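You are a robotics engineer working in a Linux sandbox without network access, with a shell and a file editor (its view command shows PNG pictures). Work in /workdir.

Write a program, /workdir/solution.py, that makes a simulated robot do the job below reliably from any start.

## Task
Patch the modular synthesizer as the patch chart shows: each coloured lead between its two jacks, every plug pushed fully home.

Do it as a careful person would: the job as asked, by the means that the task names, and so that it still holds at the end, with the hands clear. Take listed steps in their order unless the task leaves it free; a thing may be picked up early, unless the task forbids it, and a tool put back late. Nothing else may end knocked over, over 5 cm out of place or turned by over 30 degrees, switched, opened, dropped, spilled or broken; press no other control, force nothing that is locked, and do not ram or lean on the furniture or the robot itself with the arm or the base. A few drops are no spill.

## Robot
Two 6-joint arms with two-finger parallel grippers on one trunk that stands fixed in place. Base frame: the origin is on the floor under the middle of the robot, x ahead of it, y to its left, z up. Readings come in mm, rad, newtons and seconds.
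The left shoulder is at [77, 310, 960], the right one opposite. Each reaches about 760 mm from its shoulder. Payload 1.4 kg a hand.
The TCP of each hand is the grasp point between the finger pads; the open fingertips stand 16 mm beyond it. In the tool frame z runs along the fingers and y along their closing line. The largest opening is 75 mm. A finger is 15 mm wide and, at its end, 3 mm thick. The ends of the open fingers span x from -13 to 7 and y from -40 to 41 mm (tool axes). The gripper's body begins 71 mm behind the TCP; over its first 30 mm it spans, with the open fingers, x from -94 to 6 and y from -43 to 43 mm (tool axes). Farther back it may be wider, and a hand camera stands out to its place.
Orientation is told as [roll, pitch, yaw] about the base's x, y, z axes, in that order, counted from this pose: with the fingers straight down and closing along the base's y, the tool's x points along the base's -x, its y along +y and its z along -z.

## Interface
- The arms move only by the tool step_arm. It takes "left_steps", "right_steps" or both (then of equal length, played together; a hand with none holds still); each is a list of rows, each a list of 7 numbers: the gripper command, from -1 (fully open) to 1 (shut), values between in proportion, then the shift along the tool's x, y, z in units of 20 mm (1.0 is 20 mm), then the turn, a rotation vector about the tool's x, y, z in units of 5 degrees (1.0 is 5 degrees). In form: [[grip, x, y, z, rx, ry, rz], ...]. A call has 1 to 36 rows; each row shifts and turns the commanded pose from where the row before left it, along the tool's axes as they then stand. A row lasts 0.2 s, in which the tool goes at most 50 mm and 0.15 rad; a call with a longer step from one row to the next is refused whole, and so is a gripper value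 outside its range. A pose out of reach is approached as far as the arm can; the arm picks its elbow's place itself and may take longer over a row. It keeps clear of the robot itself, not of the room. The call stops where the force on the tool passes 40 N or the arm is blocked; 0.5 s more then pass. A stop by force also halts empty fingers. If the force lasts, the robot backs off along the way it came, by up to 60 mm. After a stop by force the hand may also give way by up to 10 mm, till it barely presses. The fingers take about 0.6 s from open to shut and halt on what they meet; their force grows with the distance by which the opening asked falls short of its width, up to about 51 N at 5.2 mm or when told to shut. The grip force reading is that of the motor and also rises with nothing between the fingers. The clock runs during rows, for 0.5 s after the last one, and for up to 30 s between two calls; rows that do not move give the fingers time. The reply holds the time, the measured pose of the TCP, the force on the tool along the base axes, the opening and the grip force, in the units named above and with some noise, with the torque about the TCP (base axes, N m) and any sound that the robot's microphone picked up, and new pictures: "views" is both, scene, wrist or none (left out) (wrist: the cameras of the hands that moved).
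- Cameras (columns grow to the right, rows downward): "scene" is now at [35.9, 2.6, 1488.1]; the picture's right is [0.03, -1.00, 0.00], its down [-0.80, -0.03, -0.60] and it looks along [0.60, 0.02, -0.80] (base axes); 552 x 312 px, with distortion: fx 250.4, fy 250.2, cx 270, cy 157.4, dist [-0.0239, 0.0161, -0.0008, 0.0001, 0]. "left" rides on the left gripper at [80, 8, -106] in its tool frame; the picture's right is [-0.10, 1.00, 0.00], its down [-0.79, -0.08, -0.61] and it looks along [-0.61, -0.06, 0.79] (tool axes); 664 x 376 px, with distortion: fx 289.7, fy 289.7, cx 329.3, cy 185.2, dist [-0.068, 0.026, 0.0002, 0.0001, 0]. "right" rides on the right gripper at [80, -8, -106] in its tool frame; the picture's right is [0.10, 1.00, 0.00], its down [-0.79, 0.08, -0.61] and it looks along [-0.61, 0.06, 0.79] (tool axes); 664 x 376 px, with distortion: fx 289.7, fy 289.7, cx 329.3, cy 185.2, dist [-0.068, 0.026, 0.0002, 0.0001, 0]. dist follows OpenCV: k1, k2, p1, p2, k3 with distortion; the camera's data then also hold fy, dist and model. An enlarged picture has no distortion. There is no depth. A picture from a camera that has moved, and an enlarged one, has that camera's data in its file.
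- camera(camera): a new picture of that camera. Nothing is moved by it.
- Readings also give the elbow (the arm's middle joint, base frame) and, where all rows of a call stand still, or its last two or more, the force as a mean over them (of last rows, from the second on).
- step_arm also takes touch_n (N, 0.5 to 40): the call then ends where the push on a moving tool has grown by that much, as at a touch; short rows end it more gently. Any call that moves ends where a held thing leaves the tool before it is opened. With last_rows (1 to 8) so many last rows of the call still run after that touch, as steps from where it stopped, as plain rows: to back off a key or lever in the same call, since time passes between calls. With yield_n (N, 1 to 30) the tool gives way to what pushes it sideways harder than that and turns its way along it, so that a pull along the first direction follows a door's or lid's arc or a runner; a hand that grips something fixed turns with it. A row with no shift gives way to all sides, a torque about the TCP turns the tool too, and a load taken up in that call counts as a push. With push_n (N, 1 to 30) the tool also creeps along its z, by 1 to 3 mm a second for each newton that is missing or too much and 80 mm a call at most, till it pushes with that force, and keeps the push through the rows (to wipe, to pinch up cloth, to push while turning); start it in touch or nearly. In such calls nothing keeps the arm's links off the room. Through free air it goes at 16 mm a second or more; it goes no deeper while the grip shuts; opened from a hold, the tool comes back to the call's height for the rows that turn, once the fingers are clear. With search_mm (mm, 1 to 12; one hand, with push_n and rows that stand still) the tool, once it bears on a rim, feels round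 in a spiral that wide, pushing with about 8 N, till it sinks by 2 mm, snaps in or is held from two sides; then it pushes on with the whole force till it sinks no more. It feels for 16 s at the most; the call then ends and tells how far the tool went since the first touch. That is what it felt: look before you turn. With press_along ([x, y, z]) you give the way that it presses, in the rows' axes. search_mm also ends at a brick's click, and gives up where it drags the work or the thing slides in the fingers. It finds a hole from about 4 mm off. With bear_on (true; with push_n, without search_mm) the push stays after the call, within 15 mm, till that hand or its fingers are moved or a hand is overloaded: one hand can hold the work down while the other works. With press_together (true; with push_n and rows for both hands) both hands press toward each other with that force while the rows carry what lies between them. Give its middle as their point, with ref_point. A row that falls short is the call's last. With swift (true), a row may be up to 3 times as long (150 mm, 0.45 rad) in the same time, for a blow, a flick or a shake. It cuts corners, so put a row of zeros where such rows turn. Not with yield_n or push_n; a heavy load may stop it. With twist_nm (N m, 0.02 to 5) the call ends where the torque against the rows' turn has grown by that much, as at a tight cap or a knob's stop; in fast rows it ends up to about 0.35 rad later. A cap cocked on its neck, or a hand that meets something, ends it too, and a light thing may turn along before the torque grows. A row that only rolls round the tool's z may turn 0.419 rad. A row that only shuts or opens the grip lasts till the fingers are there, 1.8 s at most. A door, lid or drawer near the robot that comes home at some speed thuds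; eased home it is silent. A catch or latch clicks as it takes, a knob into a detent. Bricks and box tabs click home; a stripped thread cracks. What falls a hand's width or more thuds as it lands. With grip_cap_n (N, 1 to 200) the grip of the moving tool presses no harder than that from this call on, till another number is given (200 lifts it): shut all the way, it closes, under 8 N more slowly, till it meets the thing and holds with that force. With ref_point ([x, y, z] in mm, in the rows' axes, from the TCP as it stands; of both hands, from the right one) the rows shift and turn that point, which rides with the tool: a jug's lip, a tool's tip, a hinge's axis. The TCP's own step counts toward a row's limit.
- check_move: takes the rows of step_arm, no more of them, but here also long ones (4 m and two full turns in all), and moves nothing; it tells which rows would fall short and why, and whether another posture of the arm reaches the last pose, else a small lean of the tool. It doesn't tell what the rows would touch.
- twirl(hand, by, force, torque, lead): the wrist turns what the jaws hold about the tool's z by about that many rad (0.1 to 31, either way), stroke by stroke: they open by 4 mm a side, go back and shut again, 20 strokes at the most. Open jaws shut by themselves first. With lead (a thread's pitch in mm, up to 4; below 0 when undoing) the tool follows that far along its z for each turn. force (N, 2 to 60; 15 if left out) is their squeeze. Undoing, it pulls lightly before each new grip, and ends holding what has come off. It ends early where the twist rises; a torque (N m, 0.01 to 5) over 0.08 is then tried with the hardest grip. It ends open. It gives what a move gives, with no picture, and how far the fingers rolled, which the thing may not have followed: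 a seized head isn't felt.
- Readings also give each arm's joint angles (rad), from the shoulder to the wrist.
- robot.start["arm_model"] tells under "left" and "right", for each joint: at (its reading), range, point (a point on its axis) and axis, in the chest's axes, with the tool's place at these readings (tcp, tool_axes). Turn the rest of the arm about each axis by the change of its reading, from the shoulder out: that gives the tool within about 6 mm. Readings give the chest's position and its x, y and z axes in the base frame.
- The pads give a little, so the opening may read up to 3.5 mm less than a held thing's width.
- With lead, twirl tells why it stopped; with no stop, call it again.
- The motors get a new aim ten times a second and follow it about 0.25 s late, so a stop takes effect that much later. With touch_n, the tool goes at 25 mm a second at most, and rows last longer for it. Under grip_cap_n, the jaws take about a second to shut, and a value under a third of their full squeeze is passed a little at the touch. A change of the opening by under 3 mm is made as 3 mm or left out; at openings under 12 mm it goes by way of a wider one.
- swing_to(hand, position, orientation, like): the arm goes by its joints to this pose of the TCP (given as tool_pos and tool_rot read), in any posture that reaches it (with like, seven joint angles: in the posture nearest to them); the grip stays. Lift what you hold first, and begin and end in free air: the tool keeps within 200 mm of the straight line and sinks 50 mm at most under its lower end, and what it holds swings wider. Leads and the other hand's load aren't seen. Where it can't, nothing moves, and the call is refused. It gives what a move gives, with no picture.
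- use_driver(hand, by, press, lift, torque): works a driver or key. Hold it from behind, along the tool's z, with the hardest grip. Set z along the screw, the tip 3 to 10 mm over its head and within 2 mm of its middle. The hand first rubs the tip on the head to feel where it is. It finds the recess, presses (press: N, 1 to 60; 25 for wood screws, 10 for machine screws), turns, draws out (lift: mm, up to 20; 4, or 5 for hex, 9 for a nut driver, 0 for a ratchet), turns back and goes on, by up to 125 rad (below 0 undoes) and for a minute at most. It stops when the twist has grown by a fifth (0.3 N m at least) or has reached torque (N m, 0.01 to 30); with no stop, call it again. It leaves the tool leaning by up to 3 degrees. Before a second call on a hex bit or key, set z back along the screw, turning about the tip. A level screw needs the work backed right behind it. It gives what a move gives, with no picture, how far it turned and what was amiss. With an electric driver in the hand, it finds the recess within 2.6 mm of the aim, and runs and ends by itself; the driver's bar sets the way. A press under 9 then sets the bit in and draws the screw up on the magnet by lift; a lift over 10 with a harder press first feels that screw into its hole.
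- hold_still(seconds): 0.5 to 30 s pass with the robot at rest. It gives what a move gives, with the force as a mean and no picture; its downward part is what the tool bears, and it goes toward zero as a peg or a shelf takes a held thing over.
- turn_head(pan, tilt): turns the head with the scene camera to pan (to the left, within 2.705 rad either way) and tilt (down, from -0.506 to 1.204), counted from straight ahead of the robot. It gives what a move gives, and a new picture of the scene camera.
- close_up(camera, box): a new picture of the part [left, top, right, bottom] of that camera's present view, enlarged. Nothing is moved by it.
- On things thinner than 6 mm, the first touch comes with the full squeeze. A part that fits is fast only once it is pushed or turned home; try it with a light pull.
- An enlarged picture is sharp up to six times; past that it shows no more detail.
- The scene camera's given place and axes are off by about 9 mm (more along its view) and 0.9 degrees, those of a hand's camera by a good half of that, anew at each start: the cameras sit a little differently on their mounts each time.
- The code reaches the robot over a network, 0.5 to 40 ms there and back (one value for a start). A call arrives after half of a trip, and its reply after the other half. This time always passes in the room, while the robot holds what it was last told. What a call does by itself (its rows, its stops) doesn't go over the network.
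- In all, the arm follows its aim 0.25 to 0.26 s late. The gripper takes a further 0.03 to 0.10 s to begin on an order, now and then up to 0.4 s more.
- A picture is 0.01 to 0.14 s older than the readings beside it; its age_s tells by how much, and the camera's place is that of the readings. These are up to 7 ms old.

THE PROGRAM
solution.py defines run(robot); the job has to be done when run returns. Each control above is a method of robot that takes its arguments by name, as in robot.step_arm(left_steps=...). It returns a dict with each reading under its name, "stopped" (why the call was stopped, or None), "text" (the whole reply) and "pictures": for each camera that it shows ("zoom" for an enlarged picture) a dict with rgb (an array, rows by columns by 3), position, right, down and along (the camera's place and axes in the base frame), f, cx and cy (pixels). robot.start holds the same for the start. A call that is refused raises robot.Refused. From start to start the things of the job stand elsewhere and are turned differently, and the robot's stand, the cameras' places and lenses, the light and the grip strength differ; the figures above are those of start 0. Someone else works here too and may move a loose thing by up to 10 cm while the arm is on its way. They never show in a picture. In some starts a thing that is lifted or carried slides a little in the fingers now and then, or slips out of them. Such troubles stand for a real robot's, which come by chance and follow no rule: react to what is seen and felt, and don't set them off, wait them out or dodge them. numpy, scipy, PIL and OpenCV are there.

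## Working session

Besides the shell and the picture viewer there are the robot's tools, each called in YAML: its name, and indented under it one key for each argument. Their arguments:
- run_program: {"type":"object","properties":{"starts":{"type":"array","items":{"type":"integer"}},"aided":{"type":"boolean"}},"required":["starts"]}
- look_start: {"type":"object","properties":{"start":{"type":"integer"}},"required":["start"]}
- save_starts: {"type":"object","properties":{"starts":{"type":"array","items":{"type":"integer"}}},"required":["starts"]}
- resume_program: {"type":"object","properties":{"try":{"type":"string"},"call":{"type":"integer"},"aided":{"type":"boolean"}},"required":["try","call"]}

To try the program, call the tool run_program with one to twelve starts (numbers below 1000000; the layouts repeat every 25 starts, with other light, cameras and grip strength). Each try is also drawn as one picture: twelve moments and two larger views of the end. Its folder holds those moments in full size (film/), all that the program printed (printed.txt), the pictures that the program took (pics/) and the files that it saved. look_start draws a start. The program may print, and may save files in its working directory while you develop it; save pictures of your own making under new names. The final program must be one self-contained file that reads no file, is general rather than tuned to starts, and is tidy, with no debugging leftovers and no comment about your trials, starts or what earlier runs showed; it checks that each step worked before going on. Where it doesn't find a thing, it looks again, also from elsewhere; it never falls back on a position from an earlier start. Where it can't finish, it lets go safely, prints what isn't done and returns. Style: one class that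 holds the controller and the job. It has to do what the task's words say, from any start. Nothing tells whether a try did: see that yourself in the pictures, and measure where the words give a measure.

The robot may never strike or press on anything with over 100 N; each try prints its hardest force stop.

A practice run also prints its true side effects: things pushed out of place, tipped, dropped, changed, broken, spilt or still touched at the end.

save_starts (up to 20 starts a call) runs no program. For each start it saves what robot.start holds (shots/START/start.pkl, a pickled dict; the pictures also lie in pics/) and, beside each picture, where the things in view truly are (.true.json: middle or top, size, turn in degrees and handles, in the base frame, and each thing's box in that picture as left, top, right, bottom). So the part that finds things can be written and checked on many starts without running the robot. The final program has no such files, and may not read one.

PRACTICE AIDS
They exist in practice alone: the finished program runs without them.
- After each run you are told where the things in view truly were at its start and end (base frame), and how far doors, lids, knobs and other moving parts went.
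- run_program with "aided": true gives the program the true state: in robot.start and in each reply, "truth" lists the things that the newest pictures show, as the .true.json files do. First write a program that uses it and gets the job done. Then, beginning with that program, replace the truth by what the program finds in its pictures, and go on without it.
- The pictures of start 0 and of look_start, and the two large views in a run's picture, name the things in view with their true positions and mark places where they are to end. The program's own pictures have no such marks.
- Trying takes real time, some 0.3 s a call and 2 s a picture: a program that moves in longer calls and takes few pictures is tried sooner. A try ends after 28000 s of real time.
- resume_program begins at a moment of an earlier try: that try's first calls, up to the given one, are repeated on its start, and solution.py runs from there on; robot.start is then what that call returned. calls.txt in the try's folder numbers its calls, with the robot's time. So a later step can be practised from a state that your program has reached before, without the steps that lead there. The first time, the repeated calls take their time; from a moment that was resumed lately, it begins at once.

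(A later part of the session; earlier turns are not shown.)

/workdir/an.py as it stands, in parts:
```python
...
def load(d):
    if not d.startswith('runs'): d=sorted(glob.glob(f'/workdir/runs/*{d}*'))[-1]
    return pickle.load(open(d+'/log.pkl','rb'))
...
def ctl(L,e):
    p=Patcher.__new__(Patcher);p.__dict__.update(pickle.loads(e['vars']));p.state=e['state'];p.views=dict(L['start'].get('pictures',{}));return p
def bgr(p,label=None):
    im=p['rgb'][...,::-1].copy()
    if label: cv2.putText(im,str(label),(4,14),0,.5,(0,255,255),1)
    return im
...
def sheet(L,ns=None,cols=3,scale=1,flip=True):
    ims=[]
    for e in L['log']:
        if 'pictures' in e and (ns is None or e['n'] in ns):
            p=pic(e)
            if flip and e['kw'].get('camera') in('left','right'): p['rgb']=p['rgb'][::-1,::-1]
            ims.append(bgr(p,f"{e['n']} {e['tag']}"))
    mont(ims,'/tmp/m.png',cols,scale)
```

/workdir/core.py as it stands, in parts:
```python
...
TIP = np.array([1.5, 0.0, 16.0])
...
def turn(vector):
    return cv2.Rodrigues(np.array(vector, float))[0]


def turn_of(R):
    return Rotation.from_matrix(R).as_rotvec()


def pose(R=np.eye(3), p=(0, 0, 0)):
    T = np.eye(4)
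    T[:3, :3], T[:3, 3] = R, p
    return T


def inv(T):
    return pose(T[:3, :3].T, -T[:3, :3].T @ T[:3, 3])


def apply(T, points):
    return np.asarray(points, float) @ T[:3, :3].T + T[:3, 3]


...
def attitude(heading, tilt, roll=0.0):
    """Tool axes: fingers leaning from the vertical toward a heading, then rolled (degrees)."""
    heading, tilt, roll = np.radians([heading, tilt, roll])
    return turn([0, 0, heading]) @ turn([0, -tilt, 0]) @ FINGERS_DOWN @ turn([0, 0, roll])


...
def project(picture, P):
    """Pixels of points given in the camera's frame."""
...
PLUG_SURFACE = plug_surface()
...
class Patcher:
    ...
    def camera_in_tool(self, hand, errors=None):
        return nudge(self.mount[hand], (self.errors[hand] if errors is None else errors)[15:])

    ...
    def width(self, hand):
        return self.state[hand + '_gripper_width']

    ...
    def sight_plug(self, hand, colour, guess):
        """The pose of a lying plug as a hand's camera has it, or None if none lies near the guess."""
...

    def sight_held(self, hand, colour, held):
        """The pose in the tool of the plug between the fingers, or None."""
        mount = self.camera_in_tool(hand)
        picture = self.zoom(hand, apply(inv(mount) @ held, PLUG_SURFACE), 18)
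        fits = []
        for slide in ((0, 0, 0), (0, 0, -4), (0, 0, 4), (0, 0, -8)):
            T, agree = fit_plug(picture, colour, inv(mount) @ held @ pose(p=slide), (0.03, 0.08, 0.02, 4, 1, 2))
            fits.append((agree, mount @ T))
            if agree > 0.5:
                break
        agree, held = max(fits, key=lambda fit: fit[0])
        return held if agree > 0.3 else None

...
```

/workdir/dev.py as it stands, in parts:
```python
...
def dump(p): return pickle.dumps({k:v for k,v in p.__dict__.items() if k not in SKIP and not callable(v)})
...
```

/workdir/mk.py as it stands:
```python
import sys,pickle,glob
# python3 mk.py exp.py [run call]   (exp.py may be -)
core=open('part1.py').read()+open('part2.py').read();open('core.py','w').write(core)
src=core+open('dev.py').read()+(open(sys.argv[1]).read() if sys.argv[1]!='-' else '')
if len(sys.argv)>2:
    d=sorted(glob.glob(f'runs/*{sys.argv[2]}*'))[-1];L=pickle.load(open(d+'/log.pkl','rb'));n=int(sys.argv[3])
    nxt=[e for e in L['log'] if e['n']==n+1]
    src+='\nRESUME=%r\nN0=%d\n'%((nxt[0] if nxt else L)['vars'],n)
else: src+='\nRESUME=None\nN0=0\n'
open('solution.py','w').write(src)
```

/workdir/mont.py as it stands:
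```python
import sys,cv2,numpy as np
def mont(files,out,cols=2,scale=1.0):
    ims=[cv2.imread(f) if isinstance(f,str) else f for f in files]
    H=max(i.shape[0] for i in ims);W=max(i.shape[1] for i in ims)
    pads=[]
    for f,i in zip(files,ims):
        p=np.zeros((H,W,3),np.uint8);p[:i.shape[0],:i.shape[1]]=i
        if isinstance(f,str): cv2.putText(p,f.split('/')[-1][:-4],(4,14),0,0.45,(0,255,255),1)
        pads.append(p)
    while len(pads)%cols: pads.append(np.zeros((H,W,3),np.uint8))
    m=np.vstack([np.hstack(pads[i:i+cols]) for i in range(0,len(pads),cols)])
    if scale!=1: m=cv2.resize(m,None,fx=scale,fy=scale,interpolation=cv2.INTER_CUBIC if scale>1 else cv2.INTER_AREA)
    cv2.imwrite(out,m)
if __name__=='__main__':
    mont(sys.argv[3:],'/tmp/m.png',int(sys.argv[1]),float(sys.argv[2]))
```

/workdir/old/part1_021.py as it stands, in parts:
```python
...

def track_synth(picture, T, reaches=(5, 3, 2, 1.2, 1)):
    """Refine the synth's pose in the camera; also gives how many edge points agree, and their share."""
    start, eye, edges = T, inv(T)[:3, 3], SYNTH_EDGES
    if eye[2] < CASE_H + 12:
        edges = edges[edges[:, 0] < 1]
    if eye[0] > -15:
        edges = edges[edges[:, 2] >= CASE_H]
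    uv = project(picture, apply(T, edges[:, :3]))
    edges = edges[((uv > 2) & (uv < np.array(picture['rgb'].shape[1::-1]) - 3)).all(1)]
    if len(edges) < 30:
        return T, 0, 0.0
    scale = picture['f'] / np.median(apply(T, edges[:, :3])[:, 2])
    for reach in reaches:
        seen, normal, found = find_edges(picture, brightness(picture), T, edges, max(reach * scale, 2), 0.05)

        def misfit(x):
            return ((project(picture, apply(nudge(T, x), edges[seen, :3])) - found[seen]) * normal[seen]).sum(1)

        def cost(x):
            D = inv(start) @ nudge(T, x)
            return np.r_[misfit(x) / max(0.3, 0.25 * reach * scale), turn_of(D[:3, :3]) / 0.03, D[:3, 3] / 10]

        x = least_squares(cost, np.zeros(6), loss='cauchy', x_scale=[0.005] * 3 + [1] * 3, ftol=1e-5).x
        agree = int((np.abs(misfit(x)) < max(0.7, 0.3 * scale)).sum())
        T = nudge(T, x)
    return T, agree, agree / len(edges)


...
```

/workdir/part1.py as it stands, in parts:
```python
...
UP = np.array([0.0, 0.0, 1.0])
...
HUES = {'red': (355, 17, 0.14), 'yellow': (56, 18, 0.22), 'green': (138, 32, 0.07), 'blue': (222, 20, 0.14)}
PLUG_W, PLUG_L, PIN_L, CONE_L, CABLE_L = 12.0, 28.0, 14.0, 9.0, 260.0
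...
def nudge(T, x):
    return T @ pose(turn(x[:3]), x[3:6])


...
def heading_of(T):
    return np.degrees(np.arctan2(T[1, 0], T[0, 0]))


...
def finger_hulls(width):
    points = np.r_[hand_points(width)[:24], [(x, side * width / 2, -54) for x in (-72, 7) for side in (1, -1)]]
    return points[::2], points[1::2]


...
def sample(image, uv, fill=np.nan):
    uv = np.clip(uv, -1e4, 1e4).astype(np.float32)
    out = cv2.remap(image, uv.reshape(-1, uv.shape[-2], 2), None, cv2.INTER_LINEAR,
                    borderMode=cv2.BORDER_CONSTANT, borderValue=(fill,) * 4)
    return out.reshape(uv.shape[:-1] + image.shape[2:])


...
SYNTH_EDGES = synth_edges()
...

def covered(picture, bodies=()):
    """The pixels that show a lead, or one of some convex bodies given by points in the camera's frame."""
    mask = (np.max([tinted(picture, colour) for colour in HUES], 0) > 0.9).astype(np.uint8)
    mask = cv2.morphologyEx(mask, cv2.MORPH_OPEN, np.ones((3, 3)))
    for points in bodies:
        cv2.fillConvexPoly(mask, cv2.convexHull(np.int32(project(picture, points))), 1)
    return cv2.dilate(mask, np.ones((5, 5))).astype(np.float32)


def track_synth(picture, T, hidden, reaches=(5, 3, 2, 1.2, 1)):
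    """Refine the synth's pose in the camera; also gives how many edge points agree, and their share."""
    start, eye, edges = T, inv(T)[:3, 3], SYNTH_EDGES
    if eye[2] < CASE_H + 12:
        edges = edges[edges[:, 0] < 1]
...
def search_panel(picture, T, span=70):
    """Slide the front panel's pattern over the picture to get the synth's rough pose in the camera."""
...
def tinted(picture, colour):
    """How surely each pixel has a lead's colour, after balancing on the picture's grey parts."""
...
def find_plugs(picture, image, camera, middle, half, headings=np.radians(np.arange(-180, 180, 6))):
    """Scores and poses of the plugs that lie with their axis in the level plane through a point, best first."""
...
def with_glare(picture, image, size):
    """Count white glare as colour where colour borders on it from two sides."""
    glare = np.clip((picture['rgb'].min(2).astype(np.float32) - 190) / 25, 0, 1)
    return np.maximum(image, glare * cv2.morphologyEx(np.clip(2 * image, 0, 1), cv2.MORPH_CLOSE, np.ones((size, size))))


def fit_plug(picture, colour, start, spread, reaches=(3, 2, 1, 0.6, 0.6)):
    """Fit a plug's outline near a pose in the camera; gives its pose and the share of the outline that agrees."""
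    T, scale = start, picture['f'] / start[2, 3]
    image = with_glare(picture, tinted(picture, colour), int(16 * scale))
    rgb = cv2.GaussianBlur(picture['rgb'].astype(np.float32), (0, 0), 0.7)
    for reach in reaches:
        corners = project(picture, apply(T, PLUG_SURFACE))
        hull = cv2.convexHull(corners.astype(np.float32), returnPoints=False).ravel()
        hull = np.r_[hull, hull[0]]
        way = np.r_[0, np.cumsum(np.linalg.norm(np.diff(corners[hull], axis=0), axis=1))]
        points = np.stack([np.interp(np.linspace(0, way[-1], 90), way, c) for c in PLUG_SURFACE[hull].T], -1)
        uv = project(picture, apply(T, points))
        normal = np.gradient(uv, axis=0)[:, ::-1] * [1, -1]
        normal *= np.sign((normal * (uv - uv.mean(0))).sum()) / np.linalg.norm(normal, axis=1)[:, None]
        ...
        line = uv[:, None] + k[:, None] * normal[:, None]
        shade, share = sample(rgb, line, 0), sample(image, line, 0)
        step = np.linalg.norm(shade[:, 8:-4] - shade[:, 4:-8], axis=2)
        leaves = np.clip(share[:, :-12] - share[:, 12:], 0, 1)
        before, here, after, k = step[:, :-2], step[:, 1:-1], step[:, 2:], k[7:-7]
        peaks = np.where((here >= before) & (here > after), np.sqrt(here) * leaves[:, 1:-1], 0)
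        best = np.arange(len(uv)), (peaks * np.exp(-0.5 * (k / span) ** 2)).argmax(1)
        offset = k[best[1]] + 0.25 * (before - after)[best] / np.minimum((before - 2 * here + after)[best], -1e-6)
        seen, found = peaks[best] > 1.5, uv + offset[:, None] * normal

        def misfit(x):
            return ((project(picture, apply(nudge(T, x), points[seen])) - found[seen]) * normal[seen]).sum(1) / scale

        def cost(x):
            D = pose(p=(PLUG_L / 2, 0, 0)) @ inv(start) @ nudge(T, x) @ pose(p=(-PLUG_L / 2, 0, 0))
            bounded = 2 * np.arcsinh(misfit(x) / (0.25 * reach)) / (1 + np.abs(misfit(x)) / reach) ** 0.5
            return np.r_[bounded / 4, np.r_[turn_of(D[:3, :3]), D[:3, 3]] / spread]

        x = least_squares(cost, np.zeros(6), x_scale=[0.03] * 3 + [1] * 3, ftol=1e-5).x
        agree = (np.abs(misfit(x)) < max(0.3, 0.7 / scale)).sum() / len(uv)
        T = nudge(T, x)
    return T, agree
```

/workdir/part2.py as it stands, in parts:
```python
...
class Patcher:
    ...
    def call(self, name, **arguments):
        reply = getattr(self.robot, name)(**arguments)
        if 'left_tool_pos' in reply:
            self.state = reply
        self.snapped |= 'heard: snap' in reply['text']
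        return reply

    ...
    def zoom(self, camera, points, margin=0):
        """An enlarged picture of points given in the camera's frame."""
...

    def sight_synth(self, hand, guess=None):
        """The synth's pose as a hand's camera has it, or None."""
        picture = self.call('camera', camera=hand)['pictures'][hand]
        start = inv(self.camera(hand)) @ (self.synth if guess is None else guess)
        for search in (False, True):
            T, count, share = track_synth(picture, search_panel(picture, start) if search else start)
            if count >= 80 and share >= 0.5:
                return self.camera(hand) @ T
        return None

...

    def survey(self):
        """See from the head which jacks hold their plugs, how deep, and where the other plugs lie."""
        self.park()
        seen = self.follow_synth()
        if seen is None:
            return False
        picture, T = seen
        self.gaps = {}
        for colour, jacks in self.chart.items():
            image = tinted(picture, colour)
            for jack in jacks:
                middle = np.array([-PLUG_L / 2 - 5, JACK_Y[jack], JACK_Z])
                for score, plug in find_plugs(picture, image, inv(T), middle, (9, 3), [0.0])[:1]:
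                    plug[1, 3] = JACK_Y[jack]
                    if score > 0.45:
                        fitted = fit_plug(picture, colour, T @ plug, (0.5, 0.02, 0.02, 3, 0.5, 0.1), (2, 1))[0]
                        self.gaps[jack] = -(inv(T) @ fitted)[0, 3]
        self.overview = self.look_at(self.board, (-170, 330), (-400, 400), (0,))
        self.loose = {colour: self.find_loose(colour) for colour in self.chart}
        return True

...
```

```bash
cd /workdir; cat > /tmp/pl.py <<'E'
exec(open('/workdir/an.py').read())
import re
cases=[]
for d in sorted(glob.glob('runs/020*')):
    L=load(d);log=L['log'];txt=open(d+'/printed.txt').read()
    for i,e in enumerate(log):
        if e['tag']=='sight_plug':
            p=ctl(L,e);h=e['kw']['camera']
            m=re.search(r'\[%d t\d+\] TAKE_PLUG (\w+)'%(e['n']-2),txt);col=m.group(1)
            guess=p.attempts[col][-1]@p.HOLD
            tr=[x['truth'] for x in log[:i+1] if x['truth']]
            allp=[];S=None
            for t in tr[-4:]:
                t=t['things'] if isinstance(t,dict) else t
                for a in t:
                    if a['name']=='modular synthesizer':
                        R=turn([0,0,np.radians(a['yaw']+90)]);S=pose(R,np.array(a['centre'])+R@[-42,0,0]);S[2,3]=753
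                allp+=[a for a in t if a['name']=='patch plug']
            c=apply(inv(p.synth)@guess,[-11.5,0,0])
            a=min(allp[::-1],key=lambda a:np.linalg.norm(apply(inv(S),a['centre'])-c))
            cases.append(dict(run=d[-7:],n=e['n'],pic={k:v for k,v in list(e['pictures'].values())[0].items()},vars=e['vars'],state=e['state'],hand=h,colour=col,guess=guess,true=apply(inv(S),a['centre']),yaw=a['yaw'],tilt=a['tilt']))
pickle.dump(cases,open('/tmp/plugs.pkl','wb'));print(len(cases))
for c in cases:
    p=Patcher.__new__(Patcher);p.__dict__.update(pickle.loads(c['vars']));p.state=c['state']
    P=dict(c['pic']);P['rgb']=cv2.imdecode(P['png'],1);p.zoom=lambda *a:P
    fp=fit_plug;info=[]
    def fit_plug(*a,**k):
        r=fp(*a,**k);info.append(round(r[1],2));return r
    r=p.sight_plug(c['hand'],c['colour'],c['guess']);fit_plug=fp
    g=apply(inv(p.synth)@c['guess'],[-11.5,0,0])
    print(c['run'],c['n'],c['colour'],'true',c['true'].round(0),c['tilt'],'guess err',(g-c['true']).round(0),info,None if r is None else ((apply(inv(p.synth)@r,[-11.5,0,0])-c['true']).round(1),np.degrees([np.arcsin(r[2,1]),-np.arcsin(r[2,0])]).round(0)))
E
python3 /tmp/pl.py
```

```text
38
_start0 35 yellow true [-64. 170.   4.] 96 guess err [ 2.  1. -2.] [np.float64(0.87)] (array([-0.2,  0.4,  0.7]), array([-0., -4.]))
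_start0 71 yellow true [-67. 233.  -5.] 85 guess err [ 1.  1. -2.] [np.float64(0.86)] (array([-1.5,  1.6, -1.2]), array([-18.,   4.]))
_start0 223 green true [ -64. -168.    4.] 95 guess err [ 2. -1. -2.] [np.float64(0.88)] (array([ 2. , -0.2, -1.3]), array([-0., -5.]))
_start0 249 green true [ -69. -233.   -5.] 85 guess err [ 2. -0. -2.] [np.float64(0.43)] (array([ 0.7, -3.1, -1.1]), array([-5.,  2.]))
_start0 305 red true [-63. 171.   4.] 96 guess err [ 4.  1. -2.] [np.float64(0.87)] (array([ 2. , -0.7, -0.7]), array([ 1., -5.]))
_start0 340 red true [-65. 232.  -6.] 89 guess err [ 3.  1. -1.] [np.float64(0.89)] (array([0.4, 1. , 0.2]), array([-9.,  3.]))
_start0 370 red true [-50.  37.   7.] 76 guess err [ 4.  0. -5.] [np.float64(0.37)] (array([ 4.2, -6.2, -4.8]), array([ 3., -1.]))
_start0 378 red true [-50.  37.   7.] 76 guess err [ 4.  0. -5.] [np.float64(0.4)] (array([ 4.5, -6.1, -4.3]), array([6., 0.]))
_start0 407 red true [-61.  47.   7.] 76 guess err [ 4.  0. -5.] [np.float64(0.41)] (array([ 6. , -6.2, -4.4]), array([13.,  4.]))
start10 35 green true [ -51. -171.    3.] 94 guess err [ 2. -0. -1.] [np.float64(0.79)] (array([ 0.2,  0.1, -1.2]), array([-0., -3.]))
start10 63 green true [ -60. -232.   -5.] 85 guess err [ 1. -1. -2.] [np.float64(0.88)] (array([-0.6, -2.9, -1.3]), array([16.,  5.]))
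start10 169 yellow true [-55. 169.   3.] 94 guess err [ 1.  1. -1.] [np.float64(0.87)] (array([-1.2, -0.2,  0. ]), array([ 2., -0.]))
start10 197 yellow true [-61. 232.  -5.] 85 guess err [ 1.  3. -2.] [np.float64(0.34)] None
start10 204 yellow true [-59. 232.  -5.] 85 guess err [ 1.  2. -2.] [np.float64(0.34)] None
start10 222 yellow true [-42. 142.   3.] 90 guess err [ 4.  0. -1.] [np.float64(0.77)] (array([-0.4, -0.2, -0.1]), array([-5.,  0.]))
start10 255 yellow true [-35. 121.   3.] 90 guess err [ 5. -1. -1.] [np.float64(0.41)] (array([-2.3,  0.3,  1.6]), array([-2.,  4.]))
start10 293 blue true [ -52. -169.    3.] 93 guess err [-0.  1. -1.] [np.float64(0.87)] (array([-1.5,  1.3, -1.3]), array([-0., -3.]))
start10 344 blue true [ -43. -182.    2.] 90 guess err [ 2. -0.  0.] [np.float64(0.89)] (array([ 2.3, -1.4, -1.7]), array([ 1., -0.]))
start10 433 red true [-54. 171.   3.] 92 guess err [ 1. -0. -1.] [np.float64(0.87)] (array([-1.4, -0.7, -1. ]), array([ 0., -1.]))
start10 455 red true [-54. 148.   2.] 90 guess err [3. 1. 0.] [np.float64(0.89)] (array([ 0.1,  0.2, -1.1]), array([-2., -0.]))
start10 477 red true [-54. 152.   2.] 90 guess err [ 1. -1.  0.] [np.float64(0.86)] (array([-2.6, -2.3, -0.2]), array([1., 1.]))
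start21 35 green true [ -63. -173.    3.] 95 guess err [ 3. -0. -1.] [np.float64(0.86)] (array([ 2. ,  1.5, -1.1]), array([-0., -4.]))
start21 60 green true [-26. -82.   2.] 90 guess err [ 4. -0.  0.] [np.float64(0.86)] (array([-0.1,  0.3,  0.4]), array([-1.,  2.]))
start21 84 green true [ -69. -233.   -5.] 85 guess err [ 2. -1. -2.] [np.float64(0.44)] (array([-3.2, -0.2, -0.1]), array([4., 7.]))
start21 135 yellow true [-55. 168.   3.] 94 guess err [ 2.  0. -1.] [np.float64(0.87)] (array([ 3.3, -0.6,  0.5]), array([-0., -2.]))
start21 161 yellow true [-61. 232.  -5.] 85 guess err [ 1.  2. -2.] [np.float64(0.46)] (array([ 7.1,  9. , -4.4]), array([-10.,   2.]))
start21 203 blue true [ -58. -172.    3.] 93 guess err [ 1.  1. -1.] [np.float64(0.86)] (array([-0.2,  2. , -1.4]), array([-0., -1.]))
start21 282 blue true [ -53. -119.    2.] 90 guess err [3. 0. 0.] [np.float64(0.89)] (array([ 1.5,  1.4, -1.2]), array([0., 1.]))
start21 384 blue true [ -60. -235.   -5.] 86 guess err [-1. -0. -2.] [np.float64(0.88)] (array([-3.9, -0.3, -1.9]), array([12.,  4.]))
start21 448 blue true [-64. -38.   6.] 73 guess err [ 4. -0. -4.] [np.float64(0.51)] (array([ 1. ,  2.9, -2.5]), array([-8.,  4.]))
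_start6 35 yellow true [-45. 170.   3.] 94 guess err [ 2.  1. -1.] [np.float64(0.88)] (array([-1.4,  0.5, -0.7]), array([-0., -1.]))
_start6 74 yellow true [-53. 231.  -5.] 85 guess err [-1.  1. -2.] [np.float64(0.88)] (array([-1.6,  1.6, -2.6]), array([-13.,   5.]))
_start6 214 green true [ -59. -168.    3.] 94 guess err [ 4. -0. -1.] [np.float64(0.78)] (array([ 3.2, -0.9, -1.5]), array([ 1., -2.]))
_start6 250 green true [-26. -74.   2.] 90 guess err [ 4. -1.  0.] [np.float64(0.87)] (array([ 2.2,  0.5, -0.3]), array([-1., -0.]))
_start6 349 green true [-51. -82.   3.] 93 guess err [ 3.  1. -1.] [np.float64(0.84)] (array([ 2.7,  0.9, -1.2]), array([-0., -3.]))
_start6 460 green true [-50. -85.   3.] 93 guess err [ 2. -1. -1.] [np.float64(0.87)] (array([ 3. , -0.3, -0.9]), array([-1., -3.]))
_start6 489 green true [ -81. -229.   -5.] 85 guess err [ 3. -2. -2.] [np.float64(0.89)] (array([ 2.1, -8.2, -0.3]), array([16.,  4.]))
_start6 569 red true [-35. 172.   2.] 90 guess err [4. 0. 0.] [np.float64(0.88)] (array([ 1.4, -0.7, -1.8]), array([-0.,  1.]))
```

```bash
cd /workdir; cat > /tmp/hd.py <<'E'
exec(open('/workdir/an.py').read())
import re
cases=[]
for d in sorted(glob.glob('runs/02[01]*')):
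    L=load(d);log=L['log'];txt=open(d+'/printed.txt').read()
    for i,e in enumerate(log):
        if e['tag']=='sight_held':
            h=e['kw']['camera']
            col=[m.group(2) for m in re.finditer(r'\[(\d+) t\d+\] TAKE_PLUG (\w+)',txt) if int(m.group(1))<e['n']][-1]
            first=re.search(r'\[%d t\d+\] START_PLUG'%(e['n']-2),txt) is not None
            cases.append(dict(run=d[5:],n=e['n'],first=first,pic={k:v for k,v in list(e['pictures'].values())[0].items()},vars=e['vars'],state=e['state'],hand=h,colour=col))
pickle.dump(cases,open('/tmp/held.pkl','wb'));print(len(cases))
ims=[]
for c in cases:
    if not c['first'] and not c['run'].endswith('start3'): continue
    p=Patcher.__new__(Patcher);p.__dict__.update(pickle.loads(c['vars']));p.state=c['state']
    P=dict(c['pic']);P['rgb']=cv2.imdecode(P['png'],1);p.zoom=lambda *a:P
    fp=fit_plug;info=[]
    def fit_plug(*a,**k):
        r=fp(*a,**k);info.append(float(round(r[1],2)));return r
    r=p.sight_held(c['hand'],c['colour'],p.HOLD);fit_plug=fp
    D=pose(attitude(0,30))@pose(p=-TIP)@r if r is not None else np.eye(4)
    print(c['run'],c['n'],c['colour'],info,D[:3,3].round(1),np.degrees(turn_of(D[:3,:3])).round(1),p.width(c['hand']))
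    if r is not None and (max(info)<.55 or len(ims)<3):
        im=bgr(P);uv=project(P,apply(inv(p.camera_in_tool(c['hand']))@r,PLUG_SURFACE));cv2.polylines(im,[cv2.convexHull(np.int32(uv))],True,(255,255,255))
        im=im[::-1,::-1][:,140:520].copy();cv2.putText(im,f"{c['run']} {c['n']} {max(info)}",(4,14),0,.5,(0,255,255),1);ims.append(im)
mont(ims[:20],'/tmp/m.png',4,.9)
E
python3 /tmp/hd.py
```

```text
124
020_start0 40 yellow [0.63] [15.9  0.   0.9] [ 0.2 -4.2 -0.6] 11.1
020_start0 76 yellow [0.77] [15.5  0.3  0.9] [0.2 7.5 0.5] 11.2
020_start0 228 green [0.66] [14.   0.2  2.5] [-0.2 -4.2 -0.7] 11.1
020_start0 254 green [0.74] [12.3  0.1  0.8] [-0.   7.5 -1.1] 11.2
020_start0 310 red [0.62] [14.4  0.2  3.9] [-0.  -4.7  0. ] 11.1
020_start0 345 red [0.68] [15.9  0.3  1.8] [0.5 3.1 0.1] 11.1
020_start0 413 red [0.53] [ 7.3 -0.1  4.6] [-0.4  2.6 -0.3] 11.2
020_start10 40 green [0.61] [15.5  0.6  3.1] [ 0.  -3.2  0.8] 11.0
020_start10 68 green [0.72] [15.7  0.7  1. ] [-0.4  7.1  0.3] 11.0
020_start10 174 yellow [0.58] [14.7  0.   3.8] [ 0.1 -2.4  0.6] 11.0
020_start10 227 yellow [0.61] [14.8 -0.2  1.6] [0.2 1.4 0.2] 11.0
020_start10 260 yellow [0.6] [17.4  0.   2.3] [0.6 1.1 0.5] 11.0
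020_start10 298 blue [0.59] [15.1  0.7  2.6] [-0.1 -2.2  0.9] 11.0
020_start10 349 blue [0.62] [17.   0.7  1.6] [-0.1  0.5  0.9] 11.0
020_start10 438 red [0.68] [13.8 -0.1  2.6] [ 0.2 -0.3  0.4] 11.0
020_start10 460 red [0.69] [14.4 -0.1  2. ] [0.1 1.3 0.4] 11.0
020_start10 482 red [0.66] [15.8  0.   2.2] [0.2 1.2 0.6] 11.0
020_start21 40 green [0.64] [15.7 -0.6  3.9] [ 0.3 -4.2 -0. ] 10.9
020_start21 65 green [0.62] [17.  -0.5  1.6] [0.1 0.8 0.3] 11.2
020_start21 89 green [0.7] [16.2 -0.5  1.1] [-0.4  6.8 -0.1] 11.2
020_start21 140 yellow [0.64] [16.6 -0.5  2.9] [ 0.3 -2.7  0.1] 10.9
020_start21 167 yellow [0.72] [11.8 -0.6  1.3] [-0.4  5.3 -0.3] 11.2
020_start21 208 blue [0.64] [15.2 -0.5  2.7] [ 0.1 -1.6  0. ] 10.9
020_start21 287 blue [0.64] [15.2 -0.5  1.7] [0.1 0.6 0.1] 10.9
020_start21 389 blue [0.66] [17.1 -0.5  1.4] [-0.2  2.5  0. ] 11.2
020_start21 453 blue [0.3, 0.31, 0.39, 0.06] [19.8 -0.6  7.4] [-0.   1.6 -1.4] 11.2
020_start6 41 yellow [0.66] [15.1  0.1  1.6] [0.2 0.3 0.6] 10.9
020_start6 80 yellow [0.64] [15.4 -0.1  4.1] [0.3 4.2 0.5] 11.2
020_start6 219 green [0.62] [12.7  1.1  3.9] [-0.4 -3.3  0.7] 10.9
020_start6 255 green [0.6] [14.7  1.2  1.5] [-0.1  1.3  0.8] 10.9
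020_start6 354 green [0.6] [14.   1.3  2.9] [-0.5 -1.   1. ] 11.2
020_start6 465 green [0.59] [14.6  1.3  3.2] [-0.5 -1.1  1.2] 11.2
020_start6 494 green [0.67] [14.5  0.   1.9] [-0.   7.5  0.5] 11.2
020_start6 574 red [0.6] [15.6  0.1  2. ] [0.4 2.2 0.6] 10.9
021_start3 40 green [0.46, 0.38, 0.43, 0.26] [15.6  0.9  3.9] [-0.1 -3.9 -0.5] 11.0
021_start3 62 green [0.5, 0.38, 0.47, 0.21] [15.2  0.8  4.1] [ 0.  -3.4 -0.5] 11.0
021_start3 84 green [0.51] [15.3  0.8  4. ] [-0.  -3.6 -0.6] 11.0
021_start3 108 green [0.49, 0.37, 0.48, 0.19] [15.3  0.9  4.1] [ 0.  -3.4 -0.4] 11.0
021_start3 132 green [0.5, 0.37, 0.47, 0.19] [15.1  0.8  4.1] [-0.  -3.3 -0.5] 11.0
021_start3 160 green [0.5, 0.38, 0.46, 0.28] [15.2  0.8  4.1] [-0.2 -3.2 -0.5] 11.0
021_start3 184 green [0.5, 0.37, 0.46, 0.2] [15.5  0.8  4. ] [-0.2 -3.4 -0.5] 11.0
```

View /tmp/m.png

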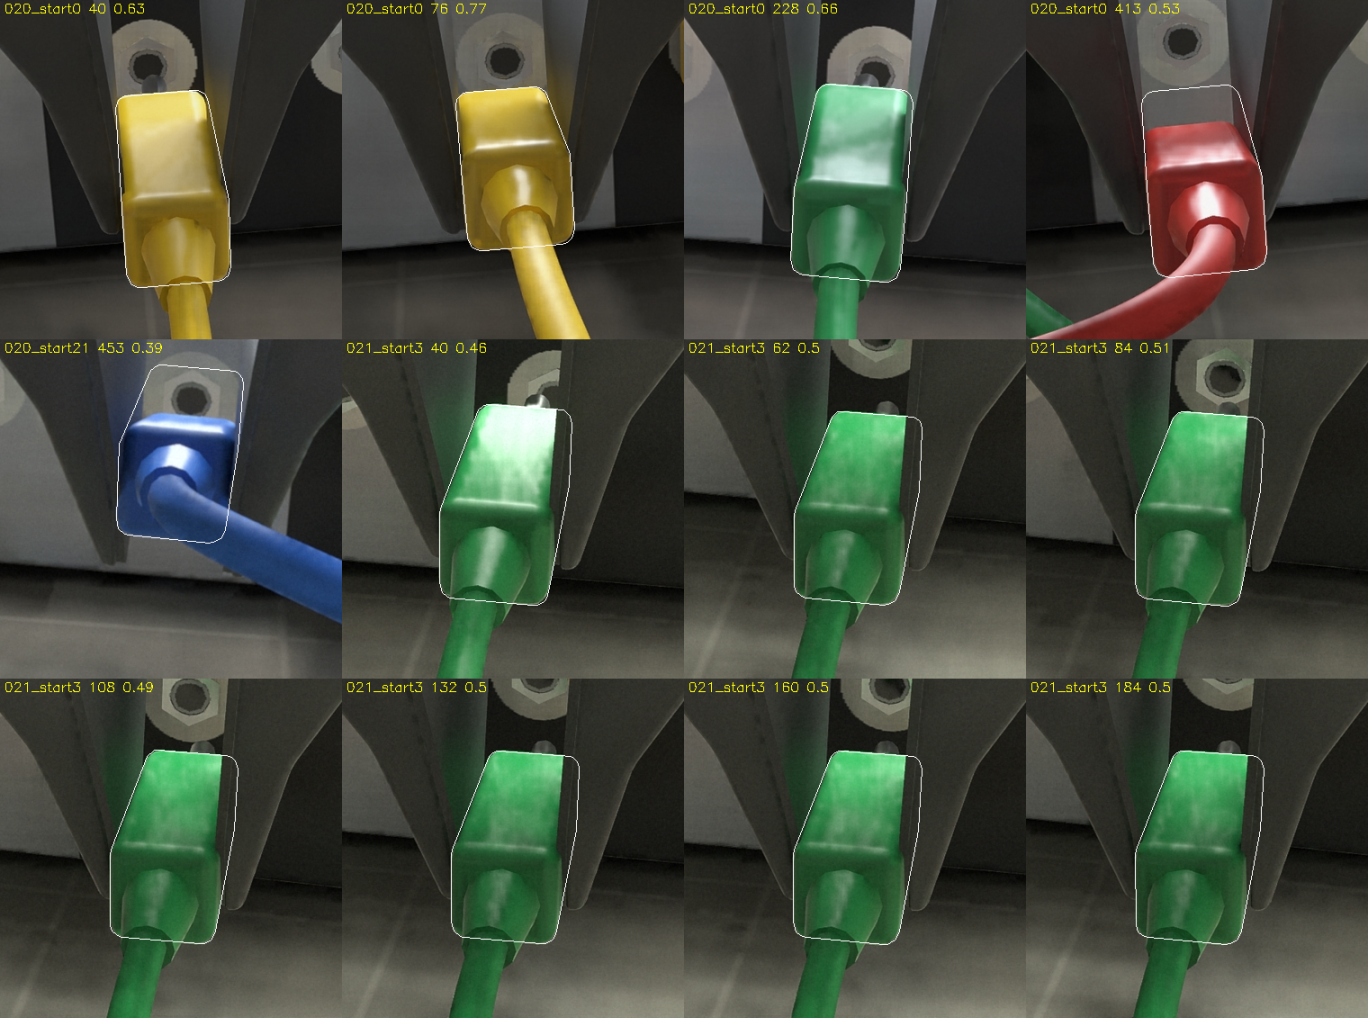

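```bash
cd /workdir; python3 - <<'E'
s=open('part1.py').read()
s=s.replace('''def covered(picture, bodies=()):
    """The pixels that show a lead, or one of some convex bodies given by points in the camera's frame."""
    mask = (np.max([tinted(picture, colour) for colour in HUES], 0) > 0.9).astype(np.uint8)
    mask = cv2.morphologyEx(mask, cv2.MORPH_OPEN, np.ones((3, 3)))
    for points in bodies:
        cv2.fillConvexPoly(mask, cv2.convexHull(np.int32(project(picture, points))), 1)
    return cv2.dilate(mask, np.ones((5, 5))).astype(np.float32)


def track_synth(picture, T, hidden, reaches=(5, 3, 2, 1.2, 1)):
    """Refine the synth's pose in the camera; also gives how many edge points agree, and their share."""
    start, eye, edges = T, inv(T)[:3, 3], SYNTH_EDGES
''','''def track_synth(picture, T, reaches=(5, 3, 2, 1.2, 1)):
    """Refine the synth's pose in the camera; also gives how many edge points agree, and their share."""
    leads = (np.max([tinted(picture, colour) for colour in HUES], 0) > 0.9).astype(np.float32)
    hidden = cv2.dilate(cv2.erode(leads, np.ones((3, 3))), np.ones((7, 7))) + picture.get('fingers', 0)
    start, eye, edges = T, inv(T)[:3, 3], SYNTH_EDGES
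''')
a=s.index("def fit_plug(");
s=s[:a]+s[a:].replace('''        seen, found = peaks[best] > 1.5, uv + offset[:, None] * normal
''','''        shown = sample(hidden, uv, 1) < 0.5
        seen, found = shown & (peaks[best] > 1.5), uv + offset[:, None] * normal
''').replace('''    image = with_glare(picture, tinted(picture, colour), int(16 * scale))
''','''    image = with_glare(picture, tinted(picture, colour), int(16 * scale))
    hidden = picture.get('fingers', 0 * image)
''').replace(".sum() / len(uv)",".sum() / max(shown.sum(), 50)")
s+='''

def match_plug(picture, colour, start, spread, changes, enough):
    """The best of the fits that begin from several guesses: turns about the plug's middle, and shifts."""
    middle, best = pose(p=(-PLUG_L / 2, 0, 0)), (start, 0)
    for change in changes:
        fit = fit_plug(picture, colour, nudge(start @ middle, change) @ inv(middle), spread)
        best = max(best, fit, key=lambda fit: fit[1])
        if best[1] > enough:
            break
    return best
'''
open('part1.py','w').write(s)
s=open('part2.py').read()
a=s.index("    def sight_synth(");b=s.index("    def survey(")
s=s[:a]+'''    def mark_fingers(self, hand, picture):
        picture['fingers'] = np.zeros(picture['rgb'].shape[:2], np.float32)
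        for hull in finger_hulls(self.width(hand) + 2):
            uv = project(picture, apply(inv(self.camera_in_tool(hand)), hull))
            cv2.fillConvexPoly(picture['fingers'], cv2.convexHull(np.int32(uv)), 1)
        return picture

    def sight_synth(self, hand, guess=None):
        """The synth's pose as a hand's camera has it, or None. Without a fresh guess it is also searched for."""
        picture = self.mark_fingers(hand, self.call('camera', camera=hand)['pictures'][hand])
        start = inv(self.camera(hand)) @ (self.synth if guess is None else guess)
        fits = [track_synth(picture, start)]
        if guess is None or fits[0][2] < 0.6:
            fits.append(track_synth(picture, search_panel(picture, start)))
        T, count, share = max(fits, key=lambda fit: fit[1])
        return self.camera(hand) @ T if count >= 55 and share >= 0.55 else None

    def raised(self, point, height):
        """Where a point that the head saw on the ground is, if it really lies that much higher."""
        return point + (self.head[:3, 3] - point) * height / (self.head[2, 3] - point[2])

    def sight_plug(self, hand, colour, guess):
        """The pose of a lying plug as a hand's camera has it, or None if none lies near the guess."""
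        camera, middle = self.camera(hand), apply(guess, [-PLUG_L / 2, 0, 0])
        picture = self.zoom(hand, apply(inv(camera), middle + list(itertools.product((-34, 34), (-34, 34), (0, 20)))))
        image = with_glare(picture, tinted(picture, colour), int(16 * picture['f'] / apply(inv(camera), middle)[2]))
        headings, found = np.radians(heading_of(guess) + np.arange(-24, 25, 6)), []
        for height in (0, 8, 16, 24):
            place = self.raised(middle, height)
            found += [(np.linalg.norm(apply(plug, [-PLUG_L / 2, 0, 0]) - place) + height / 3 - 20 * score, plug)
                      for score, plug in find_plugs(picture, image, camera, place, (22, 22), headings) if score > 0.4]
        if not found:
            return None
        plug = min(found, key=lambda item: item[0])[1]
        changes = [(roll, pitch, 0, 0, 0, 0) for pitch in (0, 0.25, -0.25) for roll in (0, 0.35, -0.35, 0.7)]
        T, agree = match_plug(picture, colour, inv(camera) @ plug, (0.2, 0.1, 0.1, 5, 4, 5), changes, 0.7)
        return camera @ T if agree > 0.4 else None

    def sight_cable(self, hand, colour, point, way):
        """Where a hand's camera has the cable that should lie at a point, or None."""
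        camera, aside = self.camera(hand), np.cross(UP, way)
        heights, offsets = np.meshgrid(np.arange(0, 25, 4), np.arange(-26, 26.1, 0.5), indexing='ij')
        places = np.array([self.raised(point, height) for height in heights[:, 0]])[:, None] + offsets[..., None] * aside
        points = apply(inv(camera), places[:, :, None] + np.arange(-8, 9)[:, None] * way)
        picture = self.zoom(hand, points.reshape(-1, 3), 10)
        shade = sample(tinted(picture, colour), project(picture, points), 0).mean(2)
        shade = cv2.filter2D(shade, -1, np.hanning(13)[None] / 6)
        best = np.unravel_index((shade - np.abs(offsets) / 100 - heights / 120).argmax(), shade.shape)
        return places[best] if shade[best] > 0.3 and abs(offsets[best]) < 23 else None

    def sight_held(self, hand, colour):
        """The pose in the tool of the plug between the fingers, or None."""
        mount = self.camera_in_tool(hand)
        picture = self.mark_fingers(hand, self.zoom(hand, apply(inv(mount) @ self.HOLD, PLUG_SURFACE), 20))
        changes = [(0, pitch, 0, 0, 0, lift) for lift in (0, 4, -4, -8) for pitch in (0, 0.17, -0.17, 0.34, -0.34)]
        T, agree = match_plug(picture, colour, inv(mount) @ self.HOLD, (0.03, 0.08, 0.02, 4, 1, 2), changes, 0.72)
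        return mount @ T if agree > 0.4 else None

'''+s[b:]
open('part2.py','w').write(s)
E
python3 mk.py -; cat > /tmp/pl.py <<'E'
exec(open('/workdir/an.py').read())
ims=[]
for c in pickle.load(open('/tmp/plugs.pkl','rb')):
    p=Patcher.__new__(Patcher);p.__dict__.update(pickle.loads(c['vars']));p.state=c['state']
    P=dict(c['pic']);P['rgb']=cv2.imdecode(P['png'],1);p.zoom=lambda *a:P
    fp=fit_plug;info=[]
    def fit_plug(*a,**k):
        r=fp(*a,**k);info.append(float(round(r[1],2)));return r
    t=time.time();r=p.sight_plug(c['hand'],c['colour'],c['guess']);fit_plug=fp
    print(c['run'],c['n'],c['colour'],'true',c['true'].round(0),c['tilt'],info,None if r is None else f"{(apply(inv(p.synth)@r,[-11.5,0,0])-c['true']).round(1)} {np.degrees([np.arcsin(r[2,1]),-np.arcsin(r[2,0])]).round(0)}",round(time.time()-t,1))
E
python3 /tmp/pl.py;  cat > /tmp/hd.py <<'E'
exec(open('/workdir/an.py').read())
ims=[]
for c in pickle.load(open('/tmp/held.pkl','rb')):
    if not c['first'] and not c['run'].endswith('start3'): continue
    p=Patcher.__new__(Patcher);p.__dict__.update(pickle.loads(c['vars']));p.state=c['state']
    P=dict(c['pic']);P['rgb']=cv2.imdecode(P['png'],1);p.zoom=lambda *a:P
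    fp=fit_plug;info=[]
    def fit_plug(*a,**k):
        r=fp(*a,**k);info.append(float(round(r[1],2)));return r
    t=time.time();r=p.sight_held(c['hand'],c['colour']);fit_plug=fp
    D=pose(attitude(0,30))@pose(p=-TIP)@r if r is not None else np.eye(4)
    print(c['run'],c['n'],c['colour'],info[:5],len(info),max(info),D[:3,3].round(1),np.degrees(turn_of(D[:3,:3])).round(1),round(time.time()-t,1))
    if r is not None and (len(info)>1):
        im=bgr(P);im[P['fingers']>0]//=2;uv=project(P,apply(inv(p.camera_in_tool(c['hand']))@r,PLUG_SURFACE));cv2.polylines(im,[cv2.convexHull(np.int32(uv))],True,(255,255,255))
        im=im[::-1,::-1][:,180:480].copy();cv2.putText(im,f"{c['run']} {c['n']} {max(info)}",(4,14),0,.5,(0,255,255),1);ims.append(im)
if ims: mont(ims[:15],'/tmp/m.png',5,.9)
E
python3 /tmp/hd.py
```

```text
_start0 35 yellow true [-64. 170.   4.] 96 [0.87] [-0.1  0.4  0.6] [-0. -4.] 0.1
_start0 71 yellow true [-67. 233.  -5.] 85 [0.86] [-1.5  1.6 -1.2] [-18.   4.] 0.1
_start0 223 green true [ -64. -168.    4.] 95 [0.89] [ 2.  -0.2 -1.3] [-0. -5.] 0.1
_start0 249 green true [ -69. -233.   -5.] 85 [0.42, 0.87] [ 0.4 -2.  -0.8] [15.  5.] 0.2
_start0 305 red true [-63. 171.   4.] 96 [0.88] [ 2.2 -0.7 -0.9] [ 1. -5.] 0.1
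_start0 340 red true [-65. 232.  -6.] 89 [0.89] [0.5 1.1 0.1] [-9.  3.] 0.1
_start0 370 red true [-50.  37.   7.] 76 [0.38, 0.68, 0.43, 0.87] [ 2.5 -4.9 -2.6] [49. 11.] 0.5
_start0 378 red true [-50.  37.   7.] 76 [0.38, 0.58, 0.39, 0.91] [ 2.  -4.3 -2. ] [49. 12.] 0.6
_start0 407 red true [-61.  47.   7.] 76 [0.51, 0.87] [ 2.9 -3.5 -1.9] [32. 12.] 0.3
start10 35 green true [ -51. -171.    3.] 94 [0.82] [ 0.3  0.2 -1.4] [-0. -4.] 0.1
start10 63 green true [ -60. -232.   -5.] 85 [0.88] [-0.6 -2.9 -1.3] [16.  5.] 0.1
start10 169 yellow true [-55. 169.   3.] 94 [0.87] [-1.1 -0.2 -0. ] [ 2. -1.] 0.1
start10 197 yellow true [-61. 232.  -5.] 85 [0.34, 0.37, 0.74] [-1.7  3.  -0.8] [-14.   4.] 0.4
start10 204 yellow true [-59. 232.  -5.] 85 [0.37, 0.39, 0.79] [-1.6  3.8 -0.7] [-17.   4.] 0.3
start10 222 yellow true [-42. 142.   3.] 90 [0.79] [-0.5 -0.2 -0. ] [-5.  1.] 0.1
start10 255 yellow true [-35. 121.   3.] 90 [0.46, 0.48, 0.88] [-0.6  0.1 -0.2] [-14.   0.] 0.3
start10 293 blue true [ -52. -169.    3.] 93 [0.88] [-1.3  1.3 -1.4] [-1. -3.] 0.1
start10 344 blue true [ -43. -182.    2.] 90 [0.89] [ 2.3 -1.4 -1.7] [ 1. -0.] 0.1
start10 433 red true [-54. 171.   3.] 92 [0.87] [-1.5 -0.7 -0.9] [ 0. -1.] 0.1
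start10 455 red true [-54. 148.   2.] 90 [0.88] [-0.1  0.2 -0.9] [-2. -0.] 0.1
start10 477 red true [-54. 152.   2.] 90 [0.86] [-2.6 -2.3 -0.2] [1. 1.] 0.1
start21 35 green true [ -63. -173.    3.] 95 [0.86] [ 2.   1.5 -1.2] [-0. -4.] 0.1
start21 60 green true [-26. -82.   2.] 90 [0.86] [-0.2  0.2  0.5] [-1.  2.] 0.1
start21 84 green true [ -69. -233.   -5.] 85 [0.46, 0.87] [-2.5 -0.8 -1.4] [16.  5.] 0.2
start21 135 yellow true [-55. 168.   3.] 94 [0.87] [ 3.4 -0.6  0.4] [-0. -2.] 0.1
start21 161 yellow true [-61. 232.  -5.] 85 [0.47, 0.42, 0.47, 0.33, 0.43, 0.4, 0.48, 0.17, 0.34, 0.26, 0.33, 0.36] [3.7 3.9 0.2] [-12.   6.] 1.3
start21 203 blue true [ -58. -172.    3.] 93 [0.86] [-0.2  2.  -1.4] [-0. -1.] 0.1
start21 282 blue true [ -53. -119.    2.] 90 [0.89] [ 1.5  1.4 -1.2] [0. 1.] 0.1
start21 384 blue true [ -60. -235.   -5.] 86 [0.89] [-3.9 -0.3 -1.8] [12.  4.] 0.1
start21 448 blue true [-64. -38.   6.] 73 [0.78] [ 2.4  4.3 -2.2] [-7. 15.] 0.2
_start6 35 yellow true [-45. 170.   3.] 94 [0.88] [-1.4  0.5 -0.7] [-0. -1.] 0.1
_start6 74 yellow true [-53. 231.  -5.] 85 [0.88] [-1.6  1.6 -2.5] [-13.   6.] 0.1
_start6 214 green true [ -59. -168.    3.] 94 [0.83] [ 3.6 -0.9 -1.8] [ 0. -3.] 0.1
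_start6 250 green true [-26. -74.   2.] 90 [0.87] [ 2.2  0.5 -0.3] [-1. -0.] 0.1
_start6 349 green true [-51. -82.   3.] 93 [0.86] [ 2.5  0.9 -1.1] [-0. -3.] 0.1
_start6 460 green true [-50. -85.   3.] 93 [0.88] [ 3.1 -0.3 -1. ] [-1. -3.] 0.1
_start6 489 green true [ -81. -229.   -5.] 85 [0.89] [ 1.7 -7.4  0.5] [15.  5.] 0.1
_start6 569 red true [-35. 172.   2.] 90 [0.89] [ 1.4 -0.7 -1.8] [-0.  1.] 0.1
020_start0 40 yellow [0.64, 0.52, 0.63, 0.5, 0.47] 20 0.64 [15.8  0.   0.9] [ 0.3 -4.1 -0.6] 1.3
020_start0 76 yellow [0.74] 1 0.74 [16.5  0.3  0.5] [-0.1  7.2  0.4] 0.1
020_start0 228 green [0.68, 0.56, 0.68, 0.5, 0.46] 20 0.68 [14.2  0.2  2.5] [-0.2 -4.3 -0.7] 1.2
020_start0 254 green [0.74] 1 0.74 [13.9  0.2  0.2] [ 0.2  6.8 -0.9] 0.1
020_start0 310 red [0.61, 0.55, 0.62, 0.34, 0.47] 20 0.62 [15.1  0.1  3.7] [-0.1 -5.3 -0.2] 1.4
020_start0 345 red [0.68, 0.68, 0.66, 0.34, 0.39] 20 0.68 [15.4  0.3  2. ] [0.1 3.4 0. ] 1.2
020_start0 413 red [0.36, 0.32, 0.29, 0.55, 0.27] 20 0.62 [13.7 -0.  -3.6] [-0.6 12.  -0.4] 1.3
020_start10 40 green [0.65, 0.57, 0.64, 0.34, 0.5] 20 0.65 [15.4  0.7  3.1] [ 0.1 -3.1  0.9] 1.3
020_start10 68 green [0.76] 1 0.76 [16.5  0.7  0.6] [0.  6.7 0.6] 0.1
020_start10 174 yellow [0.53, 0.51, 0.53, 0.35, 0.37] 20 0.53 [13.6 -0.1  4.2] [-0.5 -1.4  0.1] 1.3
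020_start10 227 yellow [0.59, 0.61, 0.64, 0.43, 0.39] 20 0.64 [16.1 -0.1  1.1] [0.2 0.4 0.4] 1.3
020_start10 260 yellow [0.57, 0.61, 0.57, 0.45, 0.34] 20 0.61 [16.9 -0.1  2.4] [-0.5  1.6  0.1] 1.3
020_start10 298 blue [0.62, 0.53, 0.62, 0.31, 0.45] 20 0.62 [15.3  0.7  2.5] [ 0.  -2.2  1. ] 1.3
020_start10 349 blue [0.65, 0.64, 0.63, 0.43, 0.42] 20 0.66 [19.2  0.7  0.8] [-0.1 -0.9  0.6] 1.2
020_start10 438 red [0.67, 0.66, 0.67, 0.49, 0.33] 20 0.67 [14.1 -0.1  2.5] [ 0.1 -0.5  0.4] 1.3
020_start10 460 red [0.67, 0.66, 0.67, 0.53, 0.33] 20 0.67 [15.  -0.1  1.7] [0.  1.1 0.3] 1.3
020_start10 482 red [0.64, 0.64, 0.65, 0.38, 0.35] 20 0.65 [17.3 -0.1  1.7] [-0.1  0.2  0.3] 1.2
020_start21 40 green [0.62, 0.42, 0.61, 0.21, 0.38] 20 0.64 [14.6 -0.8  4.2] [ 0.3 -3.  -0.3] 1.3
020_start21 65 green [0.61, 0.62, 0.63, 0.25, 0.45] 20 0.64 [18.4 -0.6  1.1] [-0.5 -0.  -0.3] 1.3
020_start21 89 green [0.69, 0.68, 0.39, 0.68, 0.14] 20 0.69 [16.7 -0.6  0.9] [-0.5  6.5 -0.3] 1.2
020_start21 140 yellow [0.64, 0.65, 0.63, 0.26, 0.41] 20 0.65 [15.9 -0.7  3.2] [ 0.2 -2.1 -0.3] 1.4
020_start21 167 yellow [0.69, 0.69, 0.35, 0.57, 0.27] 20 0.71 [11.8 -0.6  1.3] [-0.1  5.7 -0.1] 1.5
020_start21 208 blue [0.63, 0.64, 0.62, 0.19, 0.29] 20 0.64 [14.8 -0.8  2.8] [ 0.2 -1.  -0.3] 1.3
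020_start21 287 blue [0.61, 0.61, 0.61, 0.3, 0.33] 20 0.62 [17.2 -0.6  1. ] [-0.2 -0.6 -0.6] 1.2
020_start21 389 blue [0.64, 0.67, 0.62, 0.2, 0.37] 20 0.67 [16.4 -0.7  1.6] [-0.2  3.  -0.3] 1.3
020_start21 453 blue [0.28, 0.34, 0.24, 0.61, 0.23] 20 0.61 [18.5 -0.5  0.6] [ 1.  17.6 -0.6] 1.5
020_start6 41 yellow [0.64, 0.57, 0.64, 0.47, 0.39] 20 0.64 [15.   0.1  1.6] [0.3 0.3 0.7] 1.2
020_start6 80 yellow [0.59, 0.61, 0.38, 0.47, 0.33] 20 0.61 [15.2  0.   4.2] [0.2 4.4 0.6] 1.1
020_start6 219 green [0.66, 0.61, 0.59, 0.39, 0.54] 20 0.66 [12.4  1.2  4. ] [-0.4 -2.9  0.9] 1.2
020_start6 255 green [0.62, 0.62, 0.65, 0.36, 0.3] 20 0.65 [15.6  1.3  1.3] [-0.2  0.7  0.9] 1.3
020_start6 354 green [0.64, 0.69, 0.65, 0.37, 0.3] 20 0.69 [12.6  1.3  3.4] [-0.5  0.1  1.3] 1.2
020_start6 465 green [0.63, 0.64, 0.61, 0.45, 0.49] 20 0.64 [13.9  1.3  3.4] [-0.5 -0.5  1.4] 1.3
020_start6 494 green [0.62, 0.63, 0.39, 0.62, 0.23] 20 0.63 [15.7 -0.1  1.4] [-0.1  7.   0.2] 1.2
020_start6 574 red [0.62, 0.61, 0.44, 0.36, 0.32] 20 0.62 [15.9  0.1  1.9] [0.2 2.  0.7] 1.2
021_start3 40 green [0.54, 0.33, 0.52, 0.1, 0.29] 20 0.54 [15.5  0.8  4. ] [ 0.4 -3.7 -0.6] 1.4
021_start3 62 green [0.62, 0.58, 0.57, 0.04, 0.33] 20 0.62 [15.5  0.8  4. ] [ 0.2 -3.6 -0.4] 1.4
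021_start3 84 green [0.59, 0.6, 0.57, 0.06, 0.33] 20 0.6 [14.7  0.7  4.2] [ 0.4 -3.  -0.4] 1.4
021_start3 108 green [0.62, 0.58, 0.59, 0.06, 0.31] 20 0.62 [15.4  0.8  4. ] [ 0.2 -3.6 -0.5] 1.6
021_start3 132 green [0.6, 0.59, 0.57, 0.1, 0.34] 20 0.6 [15.3  0.8  4. ] [ 0.1 -3.3 -0.4] 1.5
021_start3 160 green [0.62, 0.58, 0.57, 0.1, 0.35] 20 0.62 [15.3  0.8  4. ] [ 0.  -3.2 -0.5] 1.5
021_start3 184 green [0.58, 0.54, 0.54, 0.1, 0.36] 20 0.58 [16.5  0.9  3.6] [ 0.1 -3.8 -0.3] 1.4
```

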